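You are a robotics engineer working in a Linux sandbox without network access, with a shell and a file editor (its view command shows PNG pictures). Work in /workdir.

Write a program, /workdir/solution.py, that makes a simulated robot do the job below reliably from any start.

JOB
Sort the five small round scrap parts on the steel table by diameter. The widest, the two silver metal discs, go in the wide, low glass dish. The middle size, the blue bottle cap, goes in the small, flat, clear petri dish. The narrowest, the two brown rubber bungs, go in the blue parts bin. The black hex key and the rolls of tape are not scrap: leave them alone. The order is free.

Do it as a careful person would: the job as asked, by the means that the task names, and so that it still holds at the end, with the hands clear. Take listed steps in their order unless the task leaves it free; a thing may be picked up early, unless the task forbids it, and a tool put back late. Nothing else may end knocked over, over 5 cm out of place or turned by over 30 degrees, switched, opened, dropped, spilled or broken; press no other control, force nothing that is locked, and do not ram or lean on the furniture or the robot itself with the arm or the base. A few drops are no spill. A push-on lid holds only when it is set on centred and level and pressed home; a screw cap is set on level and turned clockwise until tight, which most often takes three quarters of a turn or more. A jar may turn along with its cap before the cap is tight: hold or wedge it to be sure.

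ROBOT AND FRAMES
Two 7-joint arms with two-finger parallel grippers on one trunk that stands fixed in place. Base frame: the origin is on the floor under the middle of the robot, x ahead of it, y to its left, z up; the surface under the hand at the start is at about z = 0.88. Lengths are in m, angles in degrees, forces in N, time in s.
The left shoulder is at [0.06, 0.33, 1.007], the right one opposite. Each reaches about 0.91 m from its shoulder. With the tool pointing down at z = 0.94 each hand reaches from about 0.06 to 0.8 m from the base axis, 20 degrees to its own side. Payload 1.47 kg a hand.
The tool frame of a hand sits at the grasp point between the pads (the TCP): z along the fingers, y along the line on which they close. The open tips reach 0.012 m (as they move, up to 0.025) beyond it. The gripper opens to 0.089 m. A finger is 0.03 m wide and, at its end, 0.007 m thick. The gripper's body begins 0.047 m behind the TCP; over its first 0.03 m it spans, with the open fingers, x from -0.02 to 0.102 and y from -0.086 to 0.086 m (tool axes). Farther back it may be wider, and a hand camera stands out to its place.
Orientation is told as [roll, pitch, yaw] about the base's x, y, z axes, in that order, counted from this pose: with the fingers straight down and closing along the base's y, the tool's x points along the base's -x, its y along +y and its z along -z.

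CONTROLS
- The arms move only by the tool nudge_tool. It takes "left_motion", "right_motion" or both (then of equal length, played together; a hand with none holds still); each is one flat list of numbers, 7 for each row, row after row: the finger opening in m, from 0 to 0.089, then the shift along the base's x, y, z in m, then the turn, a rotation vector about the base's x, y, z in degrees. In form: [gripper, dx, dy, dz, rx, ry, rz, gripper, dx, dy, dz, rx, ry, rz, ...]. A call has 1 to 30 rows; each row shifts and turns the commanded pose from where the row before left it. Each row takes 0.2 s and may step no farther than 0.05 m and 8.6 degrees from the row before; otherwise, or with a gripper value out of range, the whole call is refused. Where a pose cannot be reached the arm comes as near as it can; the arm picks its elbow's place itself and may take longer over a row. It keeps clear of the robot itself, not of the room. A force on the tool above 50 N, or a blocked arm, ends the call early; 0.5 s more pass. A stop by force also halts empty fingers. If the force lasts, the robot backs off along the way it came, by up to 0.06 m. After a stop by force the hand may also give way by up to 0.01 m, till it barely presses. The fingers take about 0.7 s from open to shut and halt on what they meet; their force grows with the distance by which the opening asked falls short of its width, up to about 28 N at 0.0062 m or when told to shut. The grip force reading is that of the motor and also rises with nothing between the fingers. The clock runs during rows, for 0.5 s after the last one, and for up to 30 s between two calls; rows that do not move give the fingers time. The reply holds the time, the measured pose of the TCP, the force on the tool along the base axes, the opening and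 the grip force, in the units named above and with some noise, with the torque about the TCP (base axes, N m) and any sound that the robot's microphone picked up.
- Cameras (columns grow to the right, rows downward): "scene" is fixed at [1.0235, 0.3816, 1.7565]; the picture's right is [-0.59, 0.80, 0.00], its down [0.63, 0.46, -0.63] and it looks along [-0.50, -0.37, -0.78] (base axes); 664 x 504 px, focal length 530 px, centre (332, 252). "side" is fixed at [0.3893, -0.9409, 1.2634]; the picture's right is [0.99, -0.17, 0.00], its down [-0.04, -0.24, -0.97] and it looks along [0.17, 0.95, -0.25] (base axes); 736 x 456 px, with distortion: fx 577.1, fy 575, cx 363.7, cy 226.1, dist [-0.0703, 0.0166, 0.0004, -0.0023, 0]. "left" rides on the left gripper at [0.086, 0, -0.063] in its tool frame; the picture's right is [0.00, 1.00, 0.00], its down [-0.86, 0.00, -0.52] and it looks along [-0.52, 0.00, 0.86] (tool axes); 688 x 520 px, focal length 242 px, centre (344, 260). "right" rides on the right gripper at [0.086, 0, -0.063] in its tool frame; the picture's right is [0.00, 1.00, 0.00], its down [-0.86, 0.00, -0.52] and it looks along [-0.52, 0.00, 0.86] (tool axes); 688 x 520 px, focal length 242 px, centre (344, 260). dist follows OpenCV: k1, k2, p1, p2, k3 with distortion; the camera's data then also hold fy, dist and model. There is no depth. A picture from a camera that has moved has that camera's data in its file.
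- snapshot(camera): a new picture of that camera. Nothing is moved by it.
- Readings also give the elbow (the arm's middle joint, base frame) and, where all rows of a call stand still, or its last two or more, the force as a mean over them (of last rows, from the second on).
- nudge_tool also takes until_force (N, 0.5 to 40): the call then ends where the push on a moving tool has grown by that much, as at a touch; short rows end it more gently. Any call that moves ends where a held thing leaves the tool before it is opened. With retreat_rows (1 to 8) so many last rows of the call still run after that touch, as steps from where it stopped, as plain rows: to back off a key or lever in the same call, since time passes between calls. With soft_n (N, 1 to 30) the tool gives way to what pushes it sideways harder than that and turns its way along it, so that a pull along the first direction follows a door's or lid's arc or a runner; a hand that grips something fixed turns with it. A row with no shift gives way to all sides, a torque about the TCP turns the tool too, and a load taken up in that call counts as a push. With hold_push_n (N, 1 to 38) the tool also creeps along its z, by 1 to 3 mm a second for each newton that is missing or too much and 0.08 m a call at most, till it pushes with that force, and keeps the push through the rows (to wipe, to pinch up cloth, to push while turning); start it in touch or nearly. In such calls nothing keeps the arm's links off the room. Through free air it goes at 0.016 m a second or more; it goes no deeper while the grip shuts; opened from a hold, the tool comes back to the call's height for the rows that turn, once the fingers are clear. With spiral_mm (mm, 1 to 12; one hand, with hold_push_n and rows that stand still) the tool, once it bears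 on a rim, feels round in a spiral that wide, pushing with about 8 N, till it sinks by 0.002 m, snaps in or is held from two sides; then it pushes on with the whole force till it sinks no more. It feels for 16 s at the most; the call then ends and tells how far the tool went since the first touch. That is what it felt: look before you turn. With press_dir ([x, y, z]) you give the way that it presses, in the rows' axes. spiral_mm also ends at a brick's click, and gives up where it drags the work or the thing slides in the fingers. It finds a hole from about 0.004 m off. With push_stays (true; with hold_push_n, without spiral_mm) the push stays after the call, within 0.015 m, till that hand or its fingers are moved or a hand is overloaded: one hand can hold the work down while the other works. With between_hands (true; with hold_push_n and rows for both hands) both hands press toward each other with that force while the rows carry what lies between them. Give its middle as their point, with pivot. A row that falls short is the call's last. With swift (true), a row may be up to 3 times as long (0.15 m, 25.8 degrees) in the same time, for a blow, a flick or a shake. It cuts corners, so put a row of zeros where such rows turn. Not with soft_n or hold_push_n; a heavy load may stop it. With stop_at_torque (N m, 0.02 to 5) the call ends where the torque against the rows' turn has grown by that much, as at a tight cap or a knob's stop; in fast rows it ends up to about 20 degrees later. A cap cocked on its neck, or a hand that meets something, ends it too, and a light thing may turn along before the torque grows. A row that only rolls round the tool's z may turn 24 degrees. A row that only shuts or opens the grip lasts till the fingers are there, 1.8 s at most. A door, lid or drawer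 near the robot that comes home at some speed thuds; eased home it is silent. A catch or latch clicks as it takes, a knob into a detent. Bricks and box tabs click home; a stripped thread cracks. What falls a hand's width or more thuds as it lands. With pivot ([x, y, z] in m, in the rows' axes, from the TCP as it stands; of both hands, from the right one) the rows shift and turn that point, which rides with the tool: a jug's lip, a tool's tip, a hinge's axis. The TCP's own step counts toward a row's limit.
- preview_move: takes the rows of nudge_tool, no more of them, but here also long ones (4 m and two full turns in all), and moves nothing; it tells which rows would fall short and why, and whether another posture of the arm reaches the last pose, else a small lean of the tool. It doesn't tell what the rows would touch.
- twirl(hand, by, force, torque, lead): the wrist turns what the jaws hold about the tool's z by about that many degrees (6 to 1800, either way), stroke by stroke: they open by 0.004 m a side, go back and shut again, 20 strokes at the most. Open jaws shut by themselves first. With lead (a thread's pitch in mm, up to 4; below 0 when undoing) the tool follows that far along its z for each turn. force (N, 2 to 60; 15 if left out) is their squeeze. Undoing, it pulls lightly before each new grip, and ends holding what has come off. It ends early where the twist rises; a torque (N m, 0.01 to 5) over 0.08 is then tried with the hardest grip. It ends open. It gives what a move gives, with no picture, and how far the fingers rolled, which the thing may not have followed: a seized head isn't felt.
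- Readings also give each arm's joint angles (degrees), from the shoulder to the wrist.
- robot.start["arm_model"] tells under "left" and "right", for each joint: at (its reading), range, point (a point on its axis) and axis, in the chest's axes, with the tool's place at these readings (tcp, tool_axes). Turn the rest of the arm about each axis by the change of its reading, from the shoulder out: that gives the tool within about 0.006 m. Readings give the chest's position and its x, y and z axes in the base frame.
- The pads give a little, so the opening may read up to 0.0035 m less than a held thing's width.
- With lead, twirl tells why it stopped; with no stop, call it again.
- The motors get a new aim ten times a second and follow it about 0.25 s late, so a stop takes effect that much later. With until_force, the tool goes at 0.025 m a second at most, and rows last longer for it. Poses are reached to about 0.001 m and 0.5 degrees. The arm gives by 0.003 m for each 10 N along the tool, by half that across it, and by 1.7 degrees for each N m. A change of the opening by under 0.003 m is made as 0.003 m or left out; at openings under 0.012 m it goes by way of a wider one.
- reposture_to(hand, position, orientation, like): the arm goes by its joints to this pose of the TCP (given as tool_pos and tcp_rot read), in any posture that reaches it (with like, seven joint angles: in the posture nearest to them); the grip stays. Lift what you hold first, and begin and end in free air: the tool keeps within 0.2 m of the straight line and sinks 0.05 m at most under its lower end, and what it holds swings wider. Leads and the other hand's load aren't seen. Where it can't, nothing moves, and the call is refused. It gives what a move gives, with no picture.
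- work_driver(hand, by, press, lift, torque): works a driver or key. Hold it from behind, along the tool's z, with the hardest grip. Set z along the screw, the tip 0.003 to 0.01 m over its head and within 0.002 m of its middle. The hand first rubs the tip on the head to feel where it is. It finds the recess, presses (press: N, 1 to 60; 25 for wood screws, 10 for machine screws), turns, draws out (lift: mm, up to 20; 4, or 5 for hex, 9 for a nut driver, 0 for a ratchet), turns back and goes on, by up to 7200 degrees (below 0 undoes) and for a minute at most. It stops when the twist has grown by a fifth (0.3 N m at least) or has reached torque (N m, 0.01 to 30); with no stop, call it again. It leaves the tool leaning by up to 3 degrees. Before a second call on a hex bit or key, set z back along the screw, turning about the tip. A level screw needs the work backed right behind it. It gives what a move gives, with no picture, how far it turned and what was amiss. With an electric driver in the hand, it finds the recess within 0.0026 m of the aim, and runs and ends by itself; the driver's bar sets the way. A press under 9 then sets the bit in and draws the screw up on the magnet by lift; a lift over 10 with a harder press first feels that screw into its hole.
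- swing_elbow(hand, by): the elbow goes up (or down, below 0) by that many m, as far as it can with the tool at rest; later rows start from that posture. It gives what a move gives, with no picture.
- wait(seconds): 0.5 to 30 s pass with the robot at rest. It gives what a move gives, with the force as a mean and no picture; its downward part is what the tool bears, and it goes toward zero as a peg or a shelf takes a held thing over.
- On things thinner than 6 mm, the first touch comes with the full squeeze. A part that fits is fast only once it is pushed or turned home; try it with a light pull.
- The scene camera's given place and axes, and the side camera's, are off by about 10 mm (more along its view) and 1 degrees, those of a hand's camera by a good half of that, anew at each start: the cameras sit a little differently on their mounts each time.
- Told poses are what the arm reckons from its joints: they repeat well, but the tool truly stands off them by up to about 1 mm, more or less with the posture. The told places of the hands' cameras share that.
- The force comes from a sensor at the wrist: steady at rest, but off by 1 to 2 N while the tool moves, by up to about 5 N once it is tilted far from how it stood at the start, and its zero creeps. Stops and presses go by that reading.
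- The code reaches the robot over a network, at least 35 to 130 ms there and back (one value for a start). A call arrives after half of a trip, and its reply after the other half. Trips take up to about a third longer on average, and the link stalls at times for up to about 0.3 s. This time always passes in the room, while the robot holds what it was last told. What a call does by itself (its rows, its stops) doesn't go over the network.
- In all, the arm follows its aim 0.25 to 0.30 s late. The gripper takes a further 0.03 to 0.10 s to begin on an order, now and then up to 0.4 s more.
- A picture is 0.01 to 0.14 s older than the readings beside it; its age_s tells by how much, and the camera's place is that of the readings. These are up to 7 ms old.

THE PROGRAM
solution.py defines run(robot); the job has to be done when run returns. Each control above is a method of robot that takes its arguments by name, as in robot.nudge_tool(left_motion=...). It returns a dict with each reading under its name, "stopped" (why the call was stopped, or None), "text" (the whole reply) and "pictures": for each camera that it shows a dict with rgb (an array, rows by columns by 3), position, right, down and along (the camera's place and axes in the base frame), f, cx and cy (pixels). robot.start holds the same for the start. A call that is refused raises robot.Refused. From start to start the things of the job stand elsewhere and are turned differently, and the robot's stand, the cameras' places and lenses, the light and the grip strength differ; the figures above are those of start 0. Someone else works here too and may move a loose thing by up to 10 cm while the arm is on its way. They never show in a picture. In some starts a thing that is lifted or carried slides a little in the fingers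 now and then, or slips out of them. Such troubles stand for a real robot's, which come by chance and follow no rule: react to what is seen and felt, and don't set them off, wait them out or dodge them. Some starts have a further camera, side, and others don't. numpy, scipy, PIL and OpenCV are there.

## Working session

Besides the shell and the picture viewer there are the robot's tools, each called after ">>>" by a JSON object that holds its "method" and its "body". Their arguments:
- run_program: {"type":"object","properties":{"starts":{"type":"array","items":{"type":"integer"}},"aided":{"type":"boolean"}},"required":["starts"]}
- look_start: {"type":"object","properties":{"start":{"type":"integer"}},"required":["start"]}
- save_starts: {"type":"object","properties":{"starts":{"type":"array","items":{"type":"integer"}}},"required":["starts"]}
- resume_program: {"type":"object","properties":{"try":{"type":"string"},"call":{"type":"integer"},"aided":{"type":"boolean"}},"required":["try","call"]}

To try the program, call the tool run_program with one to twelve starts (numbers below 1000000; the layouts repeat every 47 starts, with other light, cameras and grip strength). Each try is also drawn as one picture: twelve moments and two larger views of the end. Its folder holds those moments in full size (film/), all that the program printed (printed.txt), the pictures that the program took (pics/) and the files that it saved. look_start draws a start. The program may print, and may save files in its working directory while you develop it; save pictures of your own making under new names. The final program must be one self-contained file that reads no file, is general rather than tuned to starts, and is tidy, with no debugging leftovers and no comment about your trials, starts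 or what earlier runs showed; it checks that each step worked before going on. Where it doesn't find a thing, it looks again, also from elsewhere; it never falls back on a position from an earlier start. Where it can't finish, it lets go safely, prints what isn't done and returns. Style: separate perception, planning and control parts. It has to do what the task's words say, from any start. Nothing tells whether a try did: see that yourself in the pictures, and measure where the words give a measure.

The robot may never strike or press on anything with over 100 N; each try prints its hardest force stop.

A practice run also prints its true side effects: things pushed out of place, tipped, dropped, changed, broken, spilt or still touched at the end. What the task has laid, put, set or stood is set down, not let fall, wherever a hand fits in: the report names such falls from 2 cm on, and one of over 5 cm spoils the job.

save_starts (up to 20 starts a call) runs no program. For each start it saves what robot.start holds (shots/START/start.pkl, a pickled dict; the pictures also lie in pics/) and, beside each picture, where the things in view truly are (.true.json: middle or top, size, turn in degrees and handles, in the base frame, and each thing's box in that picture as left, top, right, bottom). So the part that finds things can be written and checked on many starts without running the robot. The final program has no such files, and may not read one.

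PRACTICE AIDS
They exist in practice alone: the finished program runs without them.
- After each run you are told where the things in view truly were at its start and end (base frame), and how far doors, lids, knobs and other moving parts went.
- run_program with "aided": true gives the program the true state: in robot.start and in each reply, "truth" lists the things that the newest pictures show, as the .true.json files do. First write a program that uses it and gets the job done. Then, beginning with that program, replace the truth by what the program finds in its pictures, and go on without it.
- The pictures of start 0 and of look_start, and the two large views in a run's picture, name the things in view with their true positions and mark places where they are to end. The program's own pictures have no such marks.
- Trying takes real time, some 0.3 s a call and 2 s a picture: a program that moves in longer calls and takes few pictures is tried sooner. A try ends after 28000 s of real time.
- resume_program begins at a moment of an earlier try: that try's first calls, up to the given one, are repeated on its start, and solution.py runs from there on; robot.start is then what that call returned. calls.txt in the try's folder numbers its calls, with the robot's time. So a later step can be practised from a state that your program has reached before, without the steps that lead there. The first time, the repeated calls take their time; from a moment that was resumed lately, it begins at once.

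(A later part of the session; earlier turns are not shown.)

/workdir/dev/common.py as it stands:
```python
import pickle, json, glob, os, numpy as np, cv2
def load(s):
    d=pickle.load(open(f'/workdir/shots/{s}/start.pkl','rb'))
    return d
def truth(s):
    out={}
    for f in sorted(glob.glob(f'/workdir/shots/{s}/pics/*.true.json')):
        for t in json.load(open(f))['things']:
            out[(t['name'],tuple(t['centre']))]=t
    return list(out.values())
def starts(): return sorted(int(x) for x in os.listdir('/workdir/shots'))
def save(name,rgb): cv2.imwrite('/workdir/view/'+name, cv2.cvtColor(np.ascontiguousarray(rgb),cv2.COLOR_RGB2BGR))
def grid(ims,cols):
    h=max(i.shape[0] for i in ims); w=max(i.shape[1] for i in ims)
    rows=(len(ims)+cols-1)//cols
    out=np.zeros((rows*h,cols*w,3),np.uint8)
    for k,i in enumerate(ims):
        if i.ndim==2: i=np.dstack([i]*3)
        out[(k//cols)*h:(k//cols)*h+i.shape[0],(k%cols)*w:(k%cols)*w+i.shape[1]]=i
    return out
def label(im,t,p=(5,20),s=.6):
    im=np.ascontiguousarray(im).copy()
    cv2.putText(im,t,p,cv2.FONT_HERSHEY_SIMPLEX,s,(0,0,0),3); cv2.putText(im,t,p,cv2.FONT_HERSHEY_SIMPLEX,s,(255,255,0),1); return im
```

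```bash
cd /workdir/runs/003_start0; ls . pics | head -60; cut -c1-900 printed.txt | head -60; head -20 calls.txt
```

```text
.:
calls.txt
film
film.png
log.pkl
pics
printed.txt
solution.py

pics:
000_left.json
000_left.png
000_right.json
000_right.png
000_scene.json
000_scene.png
000_side.json
000_side.png
004_right.json
004_right.png
008_right.json
008_right.png
009_scene.json
009_scene.png
010_side.json
010_side.png
012_right.json
012_right.png
014_right.json
014_right.png
015_side.json
015_side.png
017_right.json
017_right.png
018_left.json
018_left.png
021_right.json
021_right.png
022_left.json
022_left.png
024_right.json
024_right.png
025_left.json
025_left.png
029_right.json
029_right.png
037_right.json
037_right.png
042_right.json
042_right.png
046_right.json
046_right.png
051_right.json
051_right.png
059_left.json
059_left.png
061_left.json
061_left.png
['Refused', '__class__', '__delattr__', '__dict__', '__dir__', '__doc__', '__eq__', '__firstlineno__', '__format__', '__ge__', '__getattr__', '__getattribute__', '__getstate__', '__gt__', '__hash__', '__init__', '__init_subclass__', '__le__', '__lt__', '__module__', '__ne__', '__new__', '__reduce__', '__reduce_ex__', '__repr__', '__setattr__', '__sizeof__', '__static_attributes__', '__str__', '__subclasshook__', '__weakref__', '_answer', '_n', 'start']
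[{'name': 'blank flange', 'centre': [0.65, 0.297, 0.89], 'size': [0.055, 0.055, 0.02], 'yaw': -45.0, 'tilt': 0, 'foot_top_z': [0.88, 0.9]}, {'name': 'crystallising dish', 'centre': [0.491, 0.18, 0.922], 'size': [0.2, 0.2, 0.085], 'yaw': -45.0, 'tilt': 0, 'foot_top_z': [0.88, 0.965]}, {'name': 'blank flange', 'centre': [0.656, -0.037, 0.89], 'size': [0.055, 0.055, 0.02], 'yaw': -118.0, 'tilt': 0, 'foot_top_z': [0.88, 0.9]}, {'name': 'cap', 'centre': [0.453, -0.014, 0.893], 'size': [0.047, 0.047, 0.026], 'yaw': -45.0, 'tilt': 0, 'foot_top_z': [0.88, 0.906]}, {'name': 'petri dish', 'centre': [0.477, -0.147, 0.887], 'size': [0.088, 0.088, 0.014], 'yaw': -99.0, 'tilt': 0, 'foot_top_z': [0.88, 0.894]}, {'name': 'rubber bung', 'centre': [0.552, 0.0, 0.895], 'size': [0.039, 0.039, 0.031], 'yaw': -45.0, 'tilt': 0, 'foot_top_z': [0.88, 0.911]}, {'name': 'parts bin', 'centre': [0.833, 0.044, 0.942]
{'stopped': None, 'text': 'right hand would fall short: row 2 (row 2: the arm is stretched; short by 0.246 m and 0.0 degrees; no clear posture reaches the last pose from here)', 'right hand would fall short': 'row 2 (row 2: the arm is stretched; short by 0.246 m and 0.0 degrees; no clear posture reaches the last pose from here)', 'truth': [{'name': 'blank flange', 'centre': [0.65, 0.297, 0.89], 'size': [0.055, 0.055, 0.02], 'yaw': -45.0, 'tilt': 0, 'foot_top_z': [0.88, 0.9]}, {'name': 'crystallising dish', 'centre': [0.491, 0.18, 0.922], 'size': [0.2, 0.2, 0.085], 'yaw': -45.0, 'tilt': 0, 'foot_top_z': [0.88, 0.965]}, {'name': 'blank flange', 'centre': [0.656, -0.037, 0.89], 'size': [0.055, 0.055, 0.02], 'yaw': -118.0, 'tilt': 0, 'foot_top_z': [0.88, 0.9]}, {'name': 'cap', 'centre': [0.453, -0.014, 0.893], 'size': [0.047, 0.047, 0.026], 'yaw': -45.0, 'tilt': 0, 'foot_top_z': [0.88, 0.906
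{'stopped': None, 'text': 'every row is in reach', 'every row is in reach': '', 'truth': [{'name': 'blank flange', 'centre': [0.65, 0.297, 0.89], 'size': [0.055, 0.055, 0.02], 'yaw': -45.0, 'tilt': 0, 'foot_top_z': [0.88, 0.9]}, {'name': 'crystallising dish', 'centre': [0.491, 0.18, 0.922], 'size': [0.2, 0.2, 0.085], 'yaw': -45.0, 'tilt': 0, 'foot_top_z': [0.88, 0.965]}, {'name': 'blank flange', 'centre': [0.656, -0.037, 0.89], 'size': [0.055, 0.055, 0.02], 'yaw': -118.0, 'tilt': 0, 'foot_top_z': [0.88, 0.9]}, {'name': 'cap', 'centre': [0.453, -0.014, 0.893], 'size': [0.047, 0.047, 0.026], 'yaw': -45.0, 'tilt': 0, 'foot_top_z': [0.88, 0.906]}, {'name': 'petri dish', 'centre': [0.477, -0.147, 0.887], 'size': [0.088, 0.088, 0.014], 'yaw': -99.0, 'tilt': 0, 'foot_top_z': [0.88, 0.894]}, {'name': 'rubber bung', 'centre': [0.552, 0.0, 0.895], 'size': [0.039, 0.039, 0.031], 'yaw': -45.0, 'tilt
GO right [0.45, -0.2, 1.2] 3 2.1 None [0.4494, -0.2, 1.2] [0.0, 0.0, 0.1] [48.5, -8.5, -26.2, 86.4, -3.8, 101.3, -158.2] [] 1.461082935333252
time: 2.1
left_tool_pos: [0.3539, 0.1679, 1.2324]
left_tcp_rot: [0.0, 0.0, 0.1]
left_wrist_force: [-0.1, -0.1, 0.0]
left_wrist_torque: [0.02, -0.02, -0.01]
left_finger_gap: 0.0889
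left_finger_force: 0.0
left_joint angles: [76.1, -23.4, -31.2, 90.4, -12.6, 109.5, -137.1]
left_elbow: [0.0678, 0.4089, 1.294]
right_tool_pos: [0.4494, -0.2, 1.2]
right_tcp_rot: [0.0, 0.0, 0.1]
right_wrist_force: [0.1, -0.2, 0.1]
right_wrist_torque: [0.02, 0.01, -0.01]
right_finger_gap: 0.0889
right_finger_force: 0.1
right_joint angles: [48.5, -8.5, -26.2, 86.4, -3.8, 101.3, -158.2]
right_elbow: [0.0791, -0.343, 1.3042]
right joints allow a turn about the tool's z of: [330.0, -20.0]
chest position: [0.0, 0.0001, 1.007]
chest axes: [[1.0, 0.0, 0.0], [0.0, 1.0, 0.0], [0.0, 0.0, 1.0]]
['stopped', 'text', 'time', 'left_tool_pos', 'left_tcp_rot', 'left_wrist_force', 'left_wrist_torque', 'left_finger_gap', 'left_finger_force', 'left_joint angles', 'left_elbow', 'right_tool_pos', 'right_tcp_rot', 'right_wrist_force', 'right_wrist_torque', 'right_finger_gap', 'right_finger_force', 'right_joint angles', 'right_elbow', "right joints allow a turn about the tool's z of", 'chest position', 'chest axes', 'truth', 'pictures']
taken
['stopped', 'text', 'taken', 'truth', 'pictures']
[ 1.15463195e-16  4.69344080e-01 -8.88659741e-01] [-1.90958360e-17 -9.70826550e-03  1.06163787e-01]
GO left [0.48, 0.14, 1.15] 4 3.6 None [0.4802, 0.1408, 1.1501] [0.0, 0.1, 0.2] [73.2, -1.3, -48.1, 87.7, -1.0, 93.3, -154.8] [] 1.0913045406341553
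[1.15463195e-16 1.00498368e+00 2.79425194e-03] [-1.90958360e-17 -9.82948144e-02 -4.12689891e-02]
GO right [0.48, -0.1, 1.22] 13 6.2 stopped in row 7 (right hand): the arm was blocked; the commanded pose is now the measured one [0.466, -0.1474, 1.2066] [11.6, -20.9, 29.7] [81.2, -29.7, -45.0, 102.5, -11.5, 77.0, -175.3] [] 2.2027649879455566
GO left [0.48, 0.14, 1.15] 6 8.2 None [0.48, 0.1396, 1.1492] [0.1, 0.1, 45.1] [70.4, -1.3, -45.2, 87.9, -0.9, 93.1, -109.8] [] 1.4829607009887695
GO left [0.48, 0.14, 1.15] 6 10.1 None [0.4805, 0.1402, 1.1501] [-0.1, -0.2, 89.9] [67.8, -1.3, -42.6, 87.8, -1.1, 93.2, -65.0] [] 1.4770445823669434
GO left [0.48, 0.14, 1.15] 2 11.2 None [0.4789, 0.1405, 1.1505] [-0.1, -0.2, 89.8] [67.9, -1.7, -42.5, 88.1, -1.4, 93.2, -64.8] [] 0.9186000823974609
GO left [0.48, 0.14, 1.15] 2 12.4 None [0.4803, 0.1395, 1.1489] [0.1, 0.5, 90.3] [67.7, -1.6, -42.6, 88.3, -0.6, 92.7, -64.7] [] 0.8885684013366699
GO left [0.48, 0.14, 1.15] 2 13.5 None [0.4796, 0.1402, 1.1505] [-0.1, -0.2, 89.8] [67.7, -1.5, -42.4, 87.9, -1.2, 93.2, -65.0] [] 0.8299131393432617
GO left [0.48, 0.14, 1.15] 12 16.6 None [0.4797, 0.1399, 1.1505] [-0.1, -0.2, 0.1] [65.3, -1.7, -40.1, 88.2, -1.0, 92.9, -154.7] [] 2.549221992492676
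GO left [0.48, 0.14, 1.15] 12 19.7 None [0.4799, 0.1397, 1.1501] [0.0, 0.1, -70.4] [168.0, -79.9, -31.8, 79.7, -87.3, 148.9, -175.4] [] 2.974518299102783
GO left [0.48, 0.14, 1.15] 9 22.2 None [0.4794, 0.1403, 1.1504] [0.1, 0.0, 0.0] [160.1, -74.3, -40.7, 80.3, -77.2, 140.0, -106.5] [] 1.846158504486084
GO right [0.45, -0.2, 1.2] 5 23.8 None [0.4504, -0.2002, 1.2001] [-0.1, 0.0, -0.3] [78.4, -12.6, -49.8, 85.9, -9.9, 102.2, -152.5] [] 1.4978644847869873
GO left [0.35, 0.2, 1.23] 4 25.2 None [0.3502, 0.2004, 1.2297] [0.0, -0.1, 0.1] [154.0, -67.8, -27.2, 85.1, -54.5, 148.6, -86.9] [] 1.3709132671356201
GO right [0.656, -0.037, 1.08] 7 28.1 None [0.6305, -0.0581, 1.0948] [0.1, -0.1, -39.2] [34.6, 51.8, -45.1, 22.2, 36.6, 111.1, -122.9] [] 2.3949623107910156
GO right [0.64, -0.037, 1.04] 2 29.3 None [0.6393, -0.0375, 1.0402] [-0.1, 0.2, -45.2] [45.2, 49.2, -48.6, 41.8, 35.2, 99.0, -120.0] [] 1.2062561511993408
GO right [0.64, -0.037, 1.08] 2 30.3 None [0.6396, -0.0367, 1.0631] [0.1, -0.1, -44.8] [34.6, 55.5, -43.1, 20.4, 36.4, 108.5, -115.3] [] 0.9018480777740479
GO right [0.552, 0, 1.08] 6 32.1 None [0.5522, -0.0004, 1.0795] [0.1, 0.0, -0.3] [59.9, 30.3, -41.3, 63.9, 19.6, 92.2, -156.3] [] 1.512876272201538
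GO right [0.552, 0, 0.96] 3 33.5 None [0.5517, -0.0005, 0.9605] [0.1, 0.0, -0.2] [65.4, 29.8, -41.5, 85.5, 20.3, 72.4, -158.4] [] 1.1478374004364014
GO right [0.552, 0, 1.08] 3 35.5 None [0.5527, 0.0006, 1.0793] [-0.1, 0.1, 0.4] [59.6, 30.9, -41.2, 63.1, 19.7, 92.7, -156.8] [] 1.555562973022461
GO right [0.453, -0.014, 1.08] 3 36.7 None [0.4529, -0.014, 1.0794] [0.1, -0.1, -0.1] [80.2, 6.8, -44.6, 92.6, 4.8, 82.4, -144.7] [] 0.9569380283355713
GO right [0.453, -0.014, 0.96] 3 38.0 None [0.4528, -0.0138, 0.9603] [0.0, 0.0, -0.1] [82.2, 9.8, -46.1, 109.6, 7.9, 63.9, -146.9] [] 1.102966547012329
GO right [0.453, -0.014, 1.08] 3 39.3 None [0.4531, -0.0142, 1.0803] [0.0, -0.1, 0.0] [79.8, 6.9, -44.2, 92.2, 4.8, 82.7, -144.8] [] 0.9909687042236328
GO right [0.477, -0.147, 1.08] 3 41.3 None [0.4774, -0.1462, 1.0801] [0.0, 0.0, 0.0] [73.2, -6.5, -46.4, 103.2, -4.8, 81.3, -152.2] [] 1.6607933044433594
GO right [0.477, -0.147, 0.96] 3 42.5 None [0.4768, -0.148, 0.9609] [-0.1, 0.1, 0.0] [76.8, -3.7, -52.2, 120.5, -3.3, 62.0, -153.8] [] 0.9981575012207031
GO right [0.477, -0.147, 1.08] 3 44.5 None [0.4777, -0.1472, 1.0789] [-0.1, 0.1, 0.1] [75.4, -6.8, -48.4, 103.4, -5.3, 81.3, -152.1] [] 1.6743946075439453
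GO right [0.45, -0.2, 1.2] 3 45.7 None [0.4495, -0.1993, 1.2008] [0.0, -0.1, 0.1] [76.6, -12.4, -48.3, 86.0, -9.5, 102.1, -153.2] [] 1.247152328491211
GO left [0.6, 0.24, 1.15] 6 47.5 None [0.5993, 0.2404, 1.15] [-0.1, 0.1, 0.0] [158.8, -68.6, -46.0, 56.1, -94.8, 137.8, -138.4] [] 1.7851245403289795
GO left [0.65, 0.297, 1.1] 3 48.9 None [0.6506, 0.2973, 1.0997] [-0.1, -0.2, 0.1] [154.4, -72.4, -50.9, 54.0, -98.4, 131.4, -148.4] [] 1.4166035652160645
GO left [0.65, 0.297, 0.94] 4 50.3 None [0.6497, 0.2954, 0.9399] [-0.2, 0.0, 0.0] [142.6, -96.2, -54.0, 83.3, -102.2, 124.4, -139.8] [] 1.6045825481414795
GO left [0.62, 0.27, 0.93] 4 51.4 stopped in row 3 (left hand): the arm was blocked (forearm on something outside); the commanded pose is now the measured one [0.6446, 0.2906, 0.9419] [0.1, -5.7, 0.0] [138.7, -98.7, -54.4, 92.5, -103.8, 121.4, -137.2] [] 1.2309246063232422
1 0.1 s preview_move
2 0.1 s preview_move
3 2.1 s nudge_tool
4 2.2 s snapshot
5 3.6 s nudge_tool
6 6.2 s nudge_tool
7 6.3 s snapshot
8 6.3 s snapshot
9 6.4 s snapshot
10 8.2 s nudge_tool
11 8.3 s snapshot
12 10.1 s nudge_tool
13 10.2 s snapshot
14 10.2 s snapshot
15 11.2 s nudge_tool
16 11.3 s snapshot
17 11.4 s snapshot
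18 12.4 s nudge_tool
19 12.4 s snapshot
20 12.5 s snapshot
```

View /workdir/runs/003_start0/film.png

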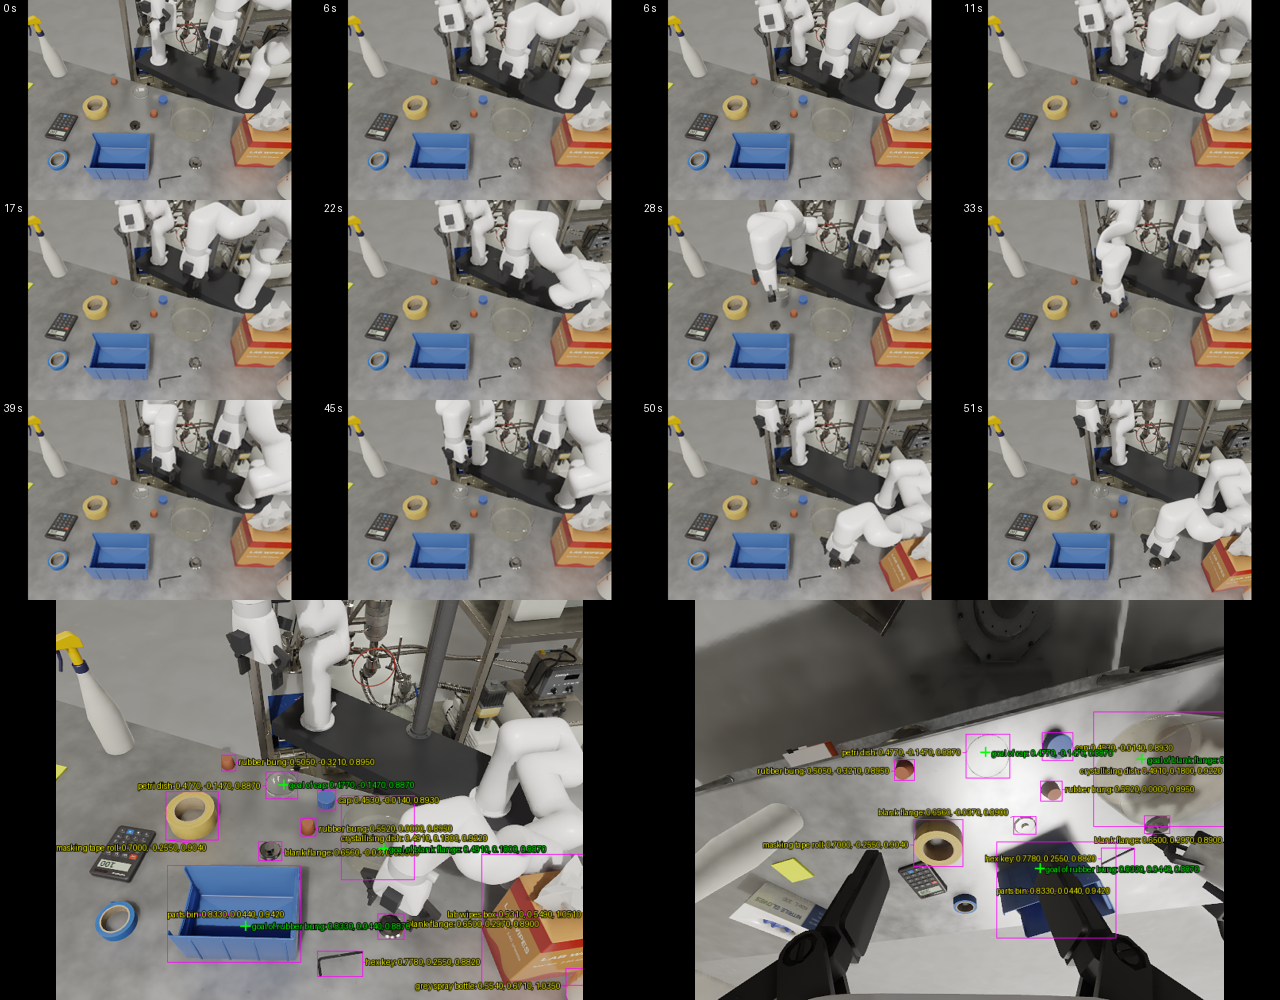

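```bash
cd /workdir/dev; python3 -c "
from common import *
L=pickle.load(open('../runs/003_start0/log.pkl','rb'))
sel=[l for l in L if l[0] in('flange','bung','cap','petri','flange1','own_0.036')]
save('a.png',grid([label(l[2]['pictures'][l[1]]['rgb'],l[0]) for l in sel],3))
sel=[l for l in L if l[0] in('g0','g90','g90_0.036') and l[1]!='scene']
save('b.png',grid([label(l[2]['pictures'][l[1]]['rgb'],l[0]) for l in sel],3))
"
```

```text
(no output)
```

View /workdir/view/a.png

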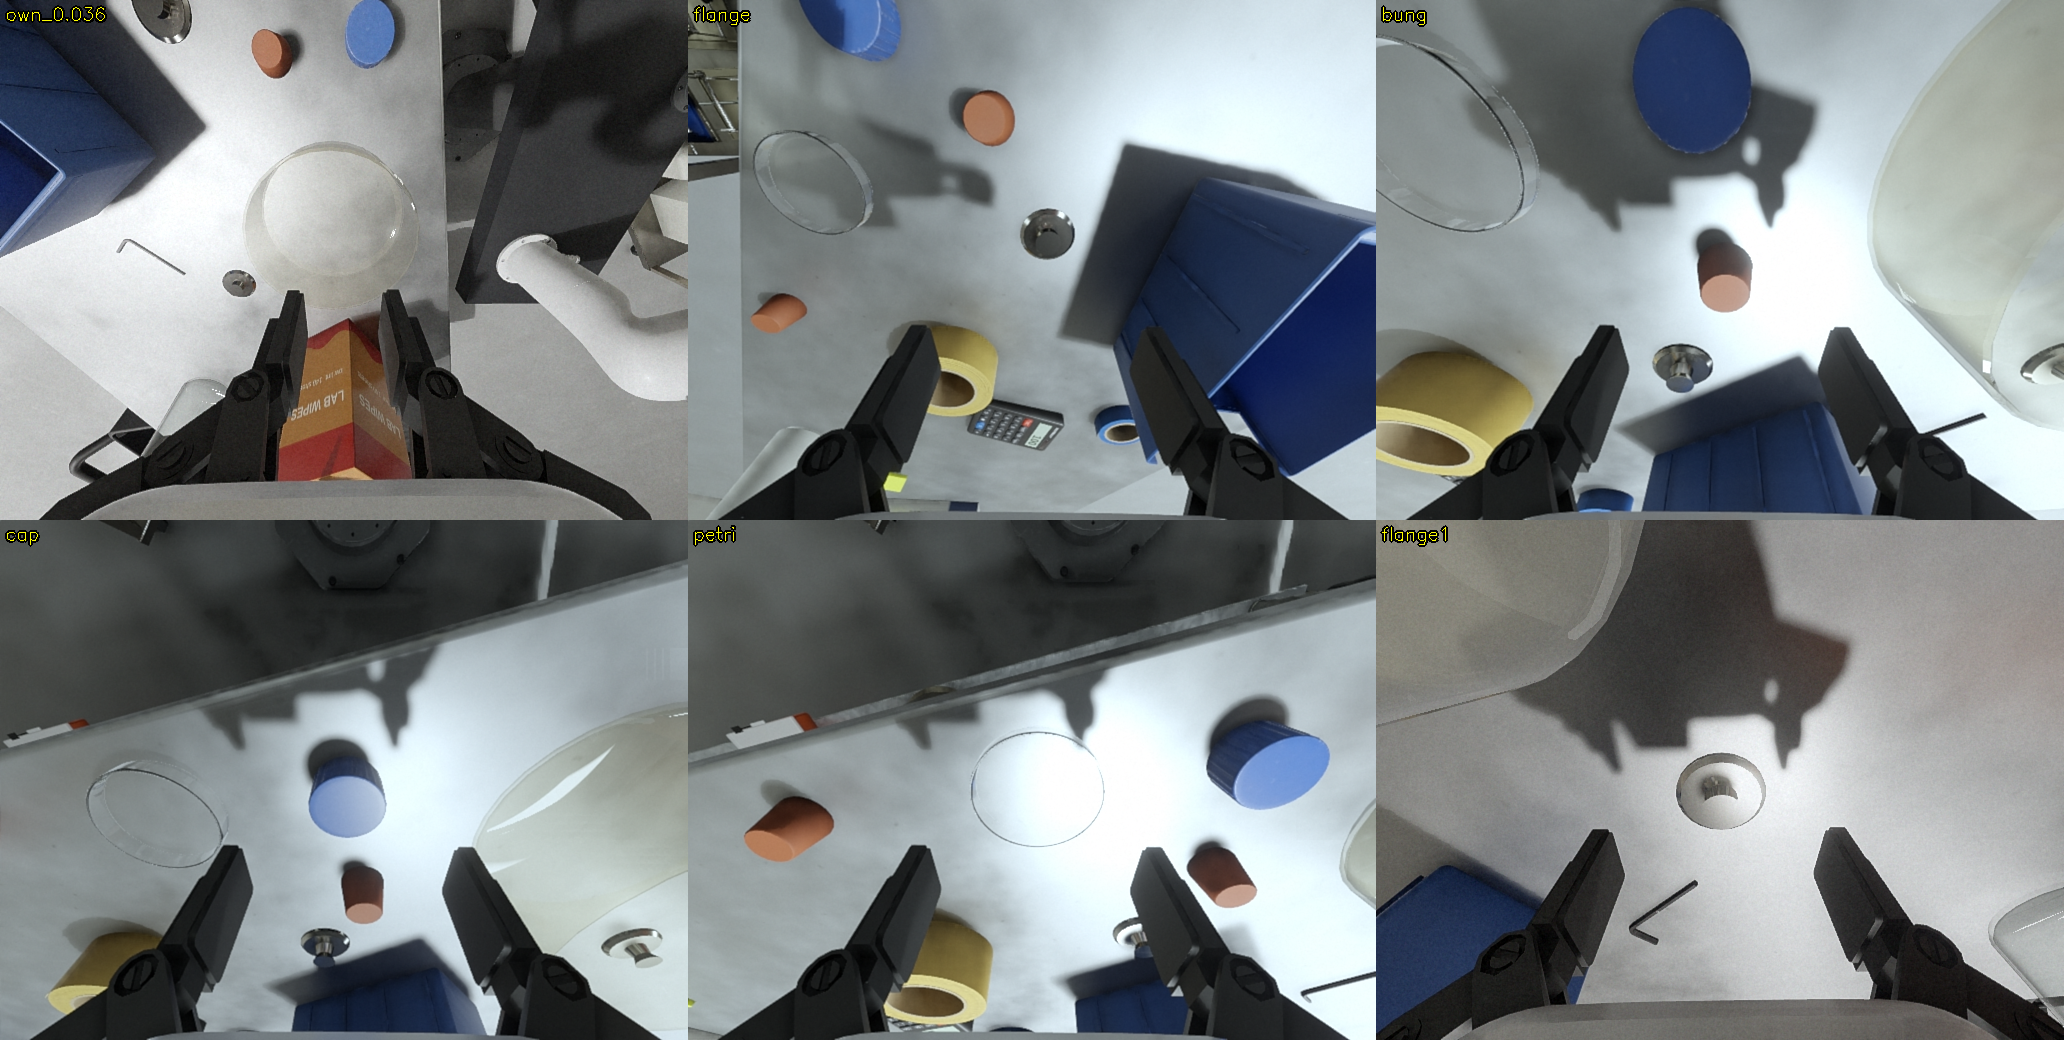

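```bash
cd /workdir/dev; python3 -c "
from common import *
L=pickle.load(open('../runs/003_start0/log.pkl','rb'))
P={l[0]:l[2]['pictures'][l[1]] for l in L if l[1] in('left','right')}
def proj(p,X):
    d=np.atleast_2d(X)-p['position']; z=d@p['along']; return np.c_[p['cx']+p['f']*(d@p['right'])/z,p['cy']+p['f']*(d@p['down'])/z]
ims=[]
for t,X in [('bung',[0.656,-0.037,0.89]),('cap',[0.656,-0.037,0.89]),('cap',[0.65,0.297,0.89]),('flange1',[0.65,0.297,0.89]),('flange2',[0.65,0.297,0.89]),('flange',[0.656,-0.037,0.89])]:
    u,v=proj(P[t],X)[0].astype(int); im=np.pad(P[t]['rgb'],((60,60),(60,60),(0,0)))[v:v+120,u:u+120]
    ims.append(cv2.resize(im,None,fx=4,fy=4,interpolation=cv2.INTER_CUBIC))
save('a.png',grid(ims,3))
import itertools
sh={'L':np.array([.06,.33]),'R':np.array([.06,-.33])}
for s in starts():
  if s<47:
    o=[]
    for t in sorted(truth(s),key=lambda t:t['name']):
        n=t['name'][:4]
        if n in('blan','cap','crys','part','petr','rubb'):
            c=np.array(t['centre'][:2]); o.append('%s %2.0f/%2.0f'%(n[:2],100*np.linalg.norm(c-sh['L']),100*np.linalg.norm(c-sh['R'])))
    print(s,' '.join(o), 'side' in load(s)['pictures'])
"
```

```text
0 bl 59/86 bl 70/66 ca 52/50 cr 46/67 pa 82/86 pe 63/46 ru 59/59 ru 79/45 True
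1 bl 88/61 bl 90/53 ca 75/25 cr 73/42 pa 116/67 pe 83/23 ru 80/32 ru 95/36 True
2 bl 64/81 bl 73/75 ca 62/48 cr 53/62 pa 87/77 pe 82/56 ru 70/63 ru 82/47 True
3 bl 60/81 bl 65/74 ca 57/46 cr 48/62 pa 85/79 pe 69/48 ru 79/54 ru 84/49 True
4 bl 59/86 bl 63/78 ca 52/50 cr 46/67 pa 83/85 pe 61/47 ru 57/62 ru 76/59 True
5 bl 56/81 bl 79/94 ca 52/45 cr 52/65 pa 85/78 pe 77/40 ru 58/39 ru 66/44 True
6 bl 60/81 bl 78/96 ca 57/46 cr 42/58 pa 91/88 pe 77/65 ru 62/59 ru 93/55 True
7 bl 60/81 bl 66/71 ca 57/46 cr 48/62 pa 85/87 pe 68/44 ru 60/54 ru 77/55 True
8 bl 59/86 bl 65/83 ca 52/50 cr 46/67 pa 87/88 pe 63/52 ru 63/61 ru 70/41 True
9 bl 88/56 bl 112/70 ca 79/22 cr 77/37 pa 107/53 pe 98/38 ru 90/34 ru 119/53 True
10 bl 60/81 bl 67/80 ca 57/46 cr 48/62 pa 89/78 pe 68/48 ru 63/65 ru 87/53 True
11 bl 64/81 bl 79/66 ca 62/48 cr 49/60 pa 86/81 pe 89/50 ru 69/60 ru 103/62 True
12 bl 60/81 bl 84/97 ca 57/46 cr 42/60 pa 93/85 pe 69/43 ru 73/60 ru 85/68 True
13 bl 63/86 bl 86/95 ca 57/51 cr 45/66 pa 77/73 pe 67/48 ru 65/72 ru 77/47 True
14 bl 60/81 bl 74/83 ca 57/46 cr 48/62 pa 90/84 pe 71/52 ru 50/45 ru 82/55 True
15 bl 88/61 bl 97/61 ca 75/25 cr 73/42 pa 110/65 pe 93/29 ru 103/48 ru 107/41 True
16 bl 60/81 bl 65/74 ca 57/46 cr 48/62 pa 83/77 pe 73/42 ru 50/44 ru 89/45 True
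17 bl 67/86 bl 71/80 ca 62/52 cr 55/67 pa 88/87 pe 74/60 ru 56/49 ru 97/78 True
18 bl 45/104 bl 51/97 ca 37/74 cr 30/85 pa 67/106 pe 55/81 ru 29/71 ru 84/91 True
19 bl 62/77 bl 84/90 ca 63/43 cr 53/61 pa 90/76 pe 74/42 ru 68/55 ru 102/56 True
20 bl 60/81 bl 82/96 ca 57/46 cr 39/62 pa 86/79 pe 72/55 ru 51/43 ru 66/38 True
21 bl 56/81 bl 74/83 ca 52/45 cr 41/61 pa 91/88 pe 67/56 ru 56/53 ru 77/45 True
22 bl 59/91 bl 71/75 ca 48/55 cr 39/70 pa 89/99 pe 65/49 ru 52/48 ru 84/47 True
23 bl 60/81 bl 69/71 ca 57/46 cr 48/62 pa 89/85 pe 72/44 ru 76/58 ru 89/48 True
24 bl 56/81 bl 66/81 ca 52/45 cr 44/62 pa 86/82 pe 74/55 ru 65/65 ru 93/51 True
25 bl 60/81 bl 84/90 ca 57/46 cr 46/62 pa 84/74 pe 87/46 ru 66/75 ru 98/61 True
26 bl 56/81 bl 64/79 ca 52/45 cr 44/62 pa 78/76 pe 63/46 ru 57/62 ru 93/51 True
27 bl 60/81 bl 82/96 ca 57/46 cr 48/62 pa 86/82 pe 76/47 ru 65/44 ru 91/56 True
28 bl 60/81 bl 88/89 ca 57/46 cr 48/62 pa 83/73 pe 66/47 ru 77/55 ru 89/54 True
29 bl 60/81 bl 71/82 ca 57/46 cr 48/62 pa 83/74 pe 66/47 ru 76/50 ru 101/55 True
30 bl 60/81 bl 66/77 ca 57/46 cr 42/60 pa 87/81 pe 75/43 ru 60/66 ru 81/56 True
31 bl 84/56 bl 92/56 ca 74/21 cr 71/38 pa 113/67 pe 94/41 ru 77/16 ru 102/36 True
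32 bl 60/81 bl 70/82 ca 57/46 cr 48/62 pa 88/85 pe 68/44 ru 43/48 ru 85/70 True
33 bl 56/81 bl 60/77 ca 52/45 cr 44/62 pa 80/77 pe 68/42 ru 41/47 ru 88/52 True
34 bl 62/77 bl 88/92 ca 63/43 cr 52/57 pa 74/69 pe 72/49 ru 52/42 ru 107/70 True
```

View /workdir/view/a.png

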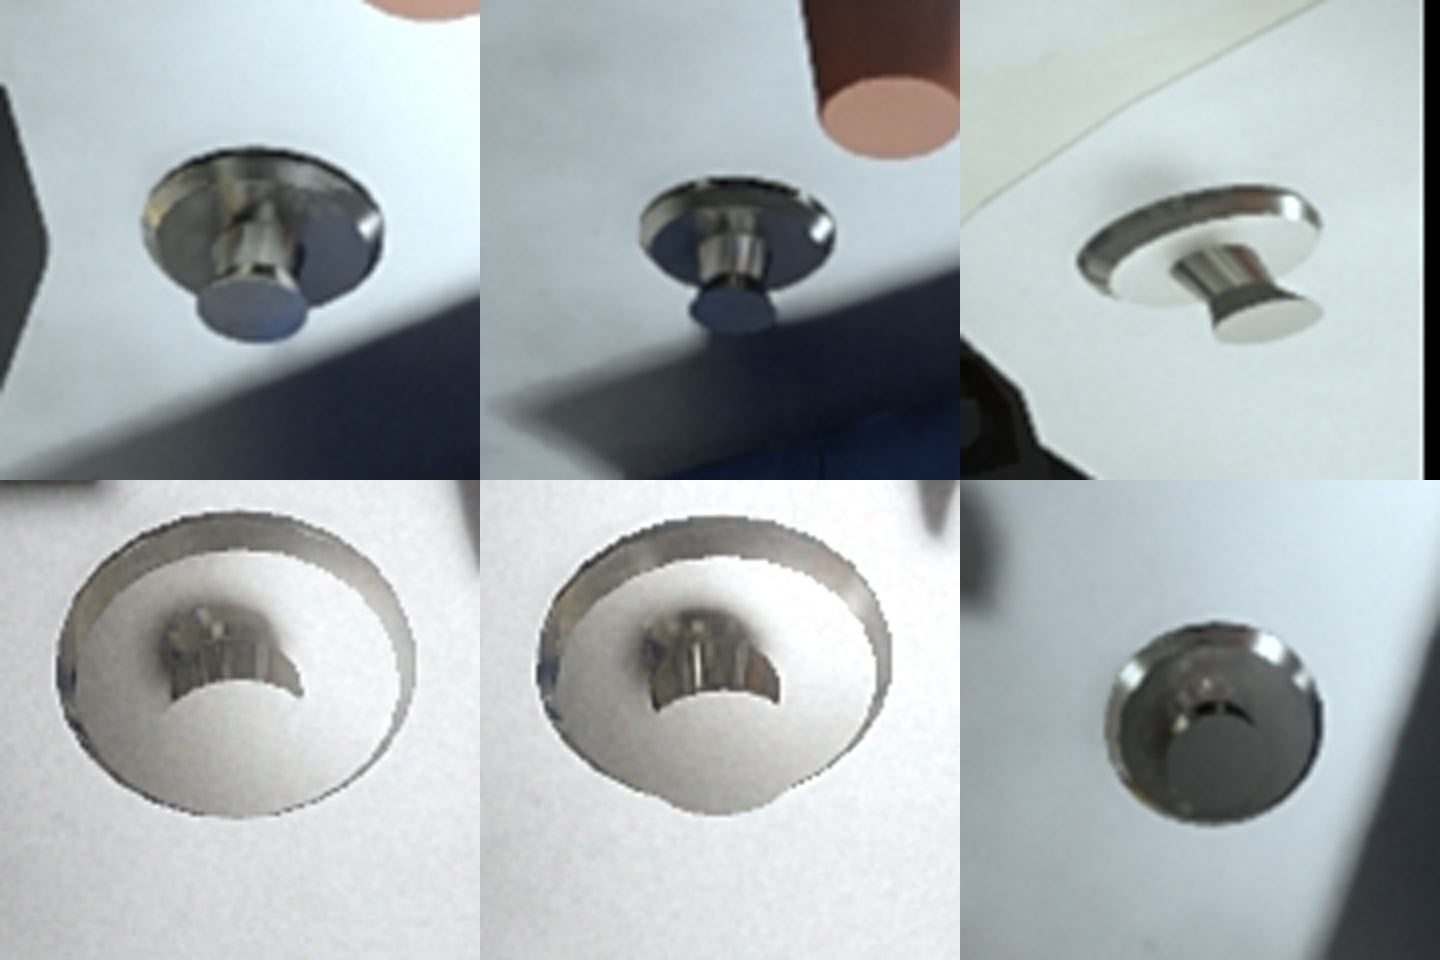

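```bash
cd /workdir/dev; cat > kin.py <<'E'
import numpy as np
from scipy.spatial.transform import Rotation as Rot
R0=np.diag([-1.,1,-1])
def skew(a): return np.array([[0,-a[2],a[1]],[a[2],0,-a[0]],[-a[1],a[0],0]])
def rot(axis,deg): return Rot.from_rotvec(np.asarray(axis,float)*deg,degrees=True).as_matrix()
def Rz(a): return rot([0,0,1],a)
def Ry(a): return rot([0,1,0],a)
def Rx(a): return rot([1,0,0],a)
def pose(r,h): return np.array(r[h+'_tool_pos']), Rot.from_euler('xyz',r[h+'_tcp_rot'],degrees=True).as_matrix()@R0
class Arm:
    def __init__(s,start,h):
        m=start['arm_model'][h]; C=np.array(start['chest axes']).T; c=np.array(start['chest position'])
        s.pt=np.array(m['point'])@C.T+c; s.ax=np.array(m['axis'])@C.T; s.ax/=np.linalg.norm(s.ax,axis=1)[:,None]
        s.tcp=C@m['tcp']+c; s.R=Rot.from_matrix(C@np.array(m['tool_axes']).T).as_matrix(); s.lim=np.radians(m['range'])
        R,t=s.frames(-np.radians(m['at'])[None]); R=R[0]; t=t[0]
        s.pt=np.einsum('kij,kj->ki',R,s.pt)+t; s.ax=np.einsum('kij,kj->ki',R,s.ax); s.tcp=R[6]@s.tcp+t[6]; s.R=R[6]@s.R
    def frames(s,q):
        n=len(q); Rs=np.empty((n,7,3,3)); ts=np.empty((n,7,3)); R=np.eye(3)[None]; t=np.zeros((1,3))
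        for j in range(7):
            K=skew(s.ax[j]); Rj=np.eye(3)+np.sin(q[:,j,None,None])*K+(1-np.cos(q[:,j,None,None]))*(K@K)
            t=t+(R@(s.pt[j]-Rj@s.pt[j])[...,None])[...,0]; R=R@Rj; Rs[:,j]=R; ts[:,j]=t
        return Rs,ts
    def fk(s,q,jac=False):
        R,t=s.frames(np.atleast_2d(q)); p=R[:,6]@s.tcp+t[:,6]; Rt=R[:,6]@s.R
        if not jac: return p,Rt
        a=np.einsum('nkij,kj->nki',R,s.ax); o=np.einsum('nkij,kj->nki',R,s.pt)+t
        return p,Rt,np.concatenate([np.cross(a,p[:,None]-o),a],2).transpose(0,2,1)
    def ik(s,q,p,R,it=60,step=.2):
        q=np.atleast_2d(q).astype(float).copy()
        for _ in range(it):
            pp,RR,J=s.fk(q,True); e=np.c_[p-pp,Rot.from_matrix(R@RR.transpose(0,2,1)).as_rotvec()]
            dq=(J.transpose(0,2,1)@np.linalg.solve(J@J.transpose(0,2,1)+1e-5*np.eye(6),e[...,None]))[...,0]
            dq*=np.minimum(1,step/(np.abs(dq).max(1,keepdims=True)+1e-12)); q=np.clip(q+dq,s.lim[:,0],s.lim[:,1])
        pp,RR=s.fk(q); e=np.c_[p-pp,Rot.from_matrix(R@RR.transpose(0,2,1)).as_rotvec()]
        return q,np.linalg.norm(e,axis=1)
E
python3 -c "
from common import *; from kin import *
import re
np.set_printoptions(precision=4,suppress=True,linewidth=160)
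st=load(0)
A={h:Arm(st,h) for h in('left','right')}
for h in A: print(A[h].pt,A[h].ax,A[h].tcp,A[h].R)
q={h:np.radians(st[h+'_joint angles']) for h in A}; P={h:pose(st,h) for h in A}
for l in open('../runs/003_start0/printed.txt'):
    if l.startswith('GO'):
        h=l.split()[1]; v=[np.array(eval(x)) for x in re.findall(r'\[[-0-9., ]+\]',l)]
        p,R=A[h].fk(np.radians(v[3])); Rm=Rot.from_euler('xyz',v[2],degrees=True).as_matrix()@R0
        qq=q[h]; p0,Ra=P[h]; w=Rot.from_matrix(Rm@Ra.T).as_rotvec()
        for k in np.linspace(0,1,30): qq,e=A[h].ik(qq,p0+k*(v[1]-p0),Rot.from_rotvec(w*k).as_matrix()@Ra,4)
        el=lambda q:(lambda R,t:R[0,3]@A[h].pt[3]+t[0,3])(*A[h].frames(np.atleast_2d(q)))
        print(h,((p[0]-v[1])*1000).round(1),(np.degrees(qq[0])-v[3]).round(1),((el(qq)-el(np.radians(v[3])))*1000).round(0))
        q[h]=np.radians(v[3]); P[h]=(v[1],Rm)
"
```

```text
[[ 0.0599  0.3301  1.007 ]
 [ 0.0599  0.3301  1.007 ]
 [ 0.0599  0.3301  1.3   ]
 [ 0.1124  0.3301  1.3   ]
 [ 0.035   0.3301  1.6425]
 [ 0.035   0.3301  1.6425]
 [-0.0409  0.3301  1.7395]] [[ 0.      0.     -1.    ]
 [-0.0004  1.      0.    ]
 [-0.0001 -0.     -1.    ]
 [-0.0005  1.      0.    ]
 [-0.0001  0.     -1.    ]
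 [-0.0004  1.     -0.0001]
 [-0.0001 -0.0001 -1.    ]] [-0.0408  0.3301  1.8893] [[-1.      0.0005  0.0001]
 [-0.0005 -1.      0.0001]
 [ 0.0001  0.0001  1.    ]]
[[ 0.0601 -0.3299  1.007 ]
 [ 0.0601 -0.3299  1.007 ]
 [ 0.0602 -0.3299  1.3   ]
 [ 0.1126 -0.3298  1.3   ]
 [ 0.0351 -0.3299  1.6425]
 [ 0.0351 -0.3299  1.6425]
 [-0.0409 -0.3299  1.7396]] [[ 0.      0.      1.    ]
 [-0.0005  1.     -0.    ]
 [-0.      0.      1.    ]
 [-0.0005  1.     -0.    ]
 [-0.      0.0001  1.    ]
 [-0.0006  1.     -0.    ]
 [-0.0001  0.      1.    ]] [-0.041  -0.3299  1.8894] [[-1.      0.0005 -0.0001]
 [-0.0005 -1.      0.    ]
 [-0.0001  0.      1.    ]]
right [ 0.3  0.1 -0.7] [ 0.6 -0.1 -0.5 -0.  -0.1  0.   0.1] [-0. -1. -0.]
left [ 0.3 -0.  -0.1] [ 1.3 -0.2 -1.2  0.1 -0.1 -0.1  0.1] [-0.  1.  0.]
right [-0.3  0.9 -0.2] [-3.8  1.6  1.8  0.1  2.5 -0.5  0.3] [-7.  8.  4.]
left [ 0.1 -0.1 -0. ] [ 2.2 -0.  -2.2 -0.  -0.   0.   0.1] [ 0.  0. -0.]
left [-0.3  0.2  0. ] [ 2.  -0.  -2.  -0.  -0.  -0.1  0.1] [ 0.  0. -0.]
left [ 0.   0.8 -0.2] [ 0.  0.  0. -0.  0. -0. -0.] [ 0. -0. -0.]
left [-0.3 -0.1  0. ] [ 0.   0.1 -0.1 -0.1  0.1  0.1 -0. ] [ 0. -0. -0.]
left [-0.   0.4  0.1] [ 0.1  0.  -0.1 -0.  -0.  -0.   0.1] [ 0. -0. -0.]
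left [-0.   0.7 -0.1] [ 3.9 -0.  -3.6 -0.1 -0.2 -0.   0.1] [ 0.  0. -0.]
left [ 0.1  0.7 -0.3] [-88.8  78.3 -21.8   8.1  85.9 -55.7   0.4] [-234.  -46.  198.]
left [-0.3 -0.   0.5] [ 6.9 -5.   7.8 -0.4 -8.7  7.8  1.4] [ 12. -25. -20.]
right [-0.2  0.6  0. ] [-3.2  0.7  2.2  0.1  0.9 -0.2 -0.8] [-2.  4.  1.]
left [-0.3  0.3  0.1] [-0.4  0.1 -0.3  0.   0.2 -0.4 -0.4] [-1.  1.  1.]
right [ 0.2  0.3 -0. ] [ 0.7 -0.3 -1.4  1.2  0.8 -0.2 -0.5] [-2.  1.  2.]
right [-0.1  0.6  0.2] [ 0.9  0.9 -3.5 -0.   2.7  0.7 -0.8] [-0.  2. -2.]
right [-0.   0.7  0.8] [ 2.5 -1.7 -2.3  4.9  0.4 -1.6 -1.3] [-9.  6.  9.]
right [-0.5  0.9  0.4] [-38.8  41.4   6.  -66.9  26.4  38.1  19.2] [ 162.  -63. -182.]
right [-0.5  0.7 -0.1] [-0.4 -0.2  0.5  0.1 -0.4 -0.2  0.2] [ 0. -1.  1.]
right [-0.4  0.8 -0.4] [ 0.2  0.  -0.5  0.   0.3  0.  -0.2] [-0.  0.  0.]
right [ 0.4 -0.2 -0.2] [-1.6 -0.2  1.8 -0.  -0.3  0.1  0.2] [ 1. -1.  0.]
right [-0.2  0.2 -0.2] [-2.  -0.4  2.2  0.1 -0.7 -0.2  0.5] [ 1. -2.  0.]
right [0.3 0.4 0.6] [ 2.4  0.3 -2.7  0.1  0.4  0.  -0.3] [-1.  1. -0.]
right [0.4 0.7 0. ] [ 2.4 -0.5 -2.2  0.1 -0.5  0.1  0.3] [ 1. -2. -0.]
right [-0.4  0.6 -0.1] [-4.2  0.3  4.   0.   0.3 -0.1 -0.3] [-1.  2.  0.]
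right [-0.2  0.7 -0.2] [ 1.9 -0.3 -1.8 -0.  -0.3  0.1  0.2] [ 1. -2. -0.]
right [-0.1  0.1  0. ] [-2.1  0.4  1.5  0.1  0.6 -0.1 -0.4] [-1.  2.  0.]
left [0.1 0.2 0.2] [ 0.1 -0.2  0.3  0.1 -0.2  0.1 -0. ] [ 0. -0. -1.]
left [0.1 0.2 0. ] [ 0.4 -0.6  1.3  0.1 -1.4  0.7 -0.1] [ 1. -1. -2.]
left [0.3 0.9 0.5] [-0.6  1.  -1.4 -0.1  1.5 -1.1  0.2] [-1.  2.  4.]
left [-0.3  0.1  0.5] [ 0.3 -0.3  0.3 -0.2 -0.4  0.4 -0.1] [ 1. -1. -1.]
```

```bash
cd /workdir; cat dev/kin.py > dev/probe_head.py; cat >> dev/probe_head.py <<'E'
import pickle
class B:
    def __init__(s,robot):
        s.robot=robot; s.r=robot.start; s.A={h:Arm(robot.start,h) for h in('left','right')}; s.log=[]
    def show(s,tag,h):
        r=s.r; print(tag,h,r['time'],r['stopped'],r[h+'_tool_pos'],r[h+'_tcp_rot'],r[h+'_joint angles'],'gap',r[h+'_finger_gap'],r[h+'_finger_force'],'F',r[h+'_wrist_force'])
    def go(s,h,p,R=None,g=0.089,step=.045,**k):
        p0,Ra=pose(s.r,h); R=Ra if R is None else R
        d=np.array(p)-p0; w=Rot.from_matrix(R@Ra.T).as_rotvec(degrees=True)
        n=int(max(np.linalg.norm(d)/step,np.linalg.norm(w)/8)+1)
        s.r=s.robot.nudge_tool(**{h+'_motion':[float(x) for x in [g,*(d/n),*(w/n)]*n]},**k); s.show('GO',h); return s.r
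    def grip(s,h,g):
        s.r=s.robot.nudge_tool(**{h+'_motion':[g,0,0,0,0,0,0]}); s.show('GRIP',h); return s.r
    def q(s,h): return np.radians(s.r[h+'_joint angles'])
    def solve(s,h,p,R):
        A=s.A[h]; rng=np.random.default_rng(0); q=s.q(h)+rng.normal(0,.8,(200,7)); q,e=A.ik(q,np.array(p),R,100)
        Rs,ts=A.frames(q); el=Rs[:,3]@A.pt[3]+ts[:,3]
        m=np.minimum(q-A.lim[:,0],A.lim[:,1]-q).min(1)
        c=np.where((e<1e-3)&(m>.15),-10*el[:,2]+.3*np.linalg.norm(q-s.q(h),axis=1),1e9); return q[c.argmin()]
    def joint(s,h,q):
        p,R=s.A[h].fk(q); print('want',np.degrees(q).round(1))
        try:
            s.r=s.robot.reposture_to(hand=h,position=[float(x) for x in p[0]],orientation=[float(x) for x in Rot.from_matrix(R[0]@R0.T).as_euler('xyz',degrees=True)],like=[float(x) for x in np.degrees(q)])
            s.show('JOINT',h); print('   ',s.r['text'].split('\n')[0])
        except s.robot.Refused as e: print('REFUSED',e)
    def snap(s,c,tag):
        r=s.robot.snapshot(camera=c); s.log.append((tag,c,r['pictures'][c],{k:v for k,v in s.r.items() if k!='pictures'},r.get('truth'))); return r
    def save(s): pickle.dump(s.log,open('log.pkl','wb'))
E
cat dev/probe_head.py > solution.py; cat >> solution.py <<'E'
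def run(robot):
    b=B(robot)
    b.snap('scene','init'); b.snap('side','init')
    b.go('left',[0.42,0.14,1.10],R0)
    Rr=Rx(59)@Rz(90)@R0
    b.joint('right',b.solve('right',[0.42,-0.07,1.22],Rr))
    b.snap('right','y0'); 
    b.go('left',[0.42,0.14,1.10],Rz(90)@R0); b.snap('right','y90')
    b.grip('left',0.036); b.snap('right','y90g36')
    b.go('left',[0.42,0.14,1.10],Rz(180)@R0,g=0.036); b.snap('right','y180g36')
    b.go('left',[0.42,0.14,1.10],Rz(270)@R0,g=0.036); b.snap('right','y270g36')
    b.go('left',[0.42,0.14,1.10],Rz(180)@R0,g=0.089)
    b.go('left',[0.42,0.14,1.20],Rz(180)@R0,g=0.089)
    # small joint moves
    q=b.q('left').copy()
    for dq in ([0,0,0,0,0,0,.1],[.1,0,-.1,0,0,0,0],[0,-.1,0,0,0,0,0],[0,0,0,0,0,0,-1.5],[0,0,0,0,0,0,1.5]):
        q=q+np.array(dq); b.joint('left',q)
    b.joint('right',b.solve('right',[0.45,-0.15,1.15],Rz(180)@R0)); b.snap('scene','p1'); b.snap('side','p1'); b.snap('right','p1')
    b.go('left',[0.25,0.25,1.3])
    # flange grips
    F=np.array([0.656,-0.037]); R=Rz(-100)@R0
    b.go('right',[.6,-.06,1.05],R); b.go('right',[*F,0.99],R);b.go('right',[*F,0.94],R); b.snap('right','fl')
    for z in (0.921,0.915,0.911,0.908,0.9045):
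        b.go('right',[*F,z],R,g=0.07,step=.01,until_force=8); b.grip('right',0.0); b.snap('right','fl%g'%z)
        b.go('right',[*F,z+.02],R,g=0.0); b.snap('right','flup%g'%z); b.go('right',[*F,z],R,g=0.0,until_force=5); b.grip('right',0.07)
    b.go('right',[*F,0.98],R,g=.07)
    F=np.array([0.552,0]); R=Rz(-180)@R0
    b.go('right',[*F,0.98],R,g=.07)
    for z in (0.922,0.915,0.908):
        b.go('right',[*F,z],R,g=0.07,step=.01,until_force=8); b.grip('right',0.0); b.snap('right','bu%g'%z)
        b.go('right',[*F,z+.02],R,g=0.0); b.snap('right','buup%g'%z); b.go('right',[*F,z],R,g=0.0,until_force=5); b.grip('right',0.07)
    b.go('right',[*F,0.98],R,g=.07)
    F=np.array([0.453,-0.014])
    b.go('right',[*F,0.98],R,g=.07)
    for z in (0.917,0.909):
        b.go('right',[*F,z],R,g=0.07,step=.01,until_force=8); b.grip('right',0.0); b.snap('right','ca%g'%z)
        b.go('right',[*F,z+.02],R,g=0.0); b.snap('right','caup%g'%z); b.go('right',[*F,z],R,g=0.0,until_force=5); b.grip('right',0.07)
    b.go('right',[*F,0.98],R,g=.07)
    b.go('right',[.56,-.11,0.98],R,g=.03); b.go('right',[.56,-.11,0.92],R,g=.03); b.go('right',[.56,-.11,0.89],R,g=.03,step=.003,until_force=3)
    b.go('right',[.56,-.11,1.05],R,g=.03)
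    b.save()
E
```

```text
(no output)
```

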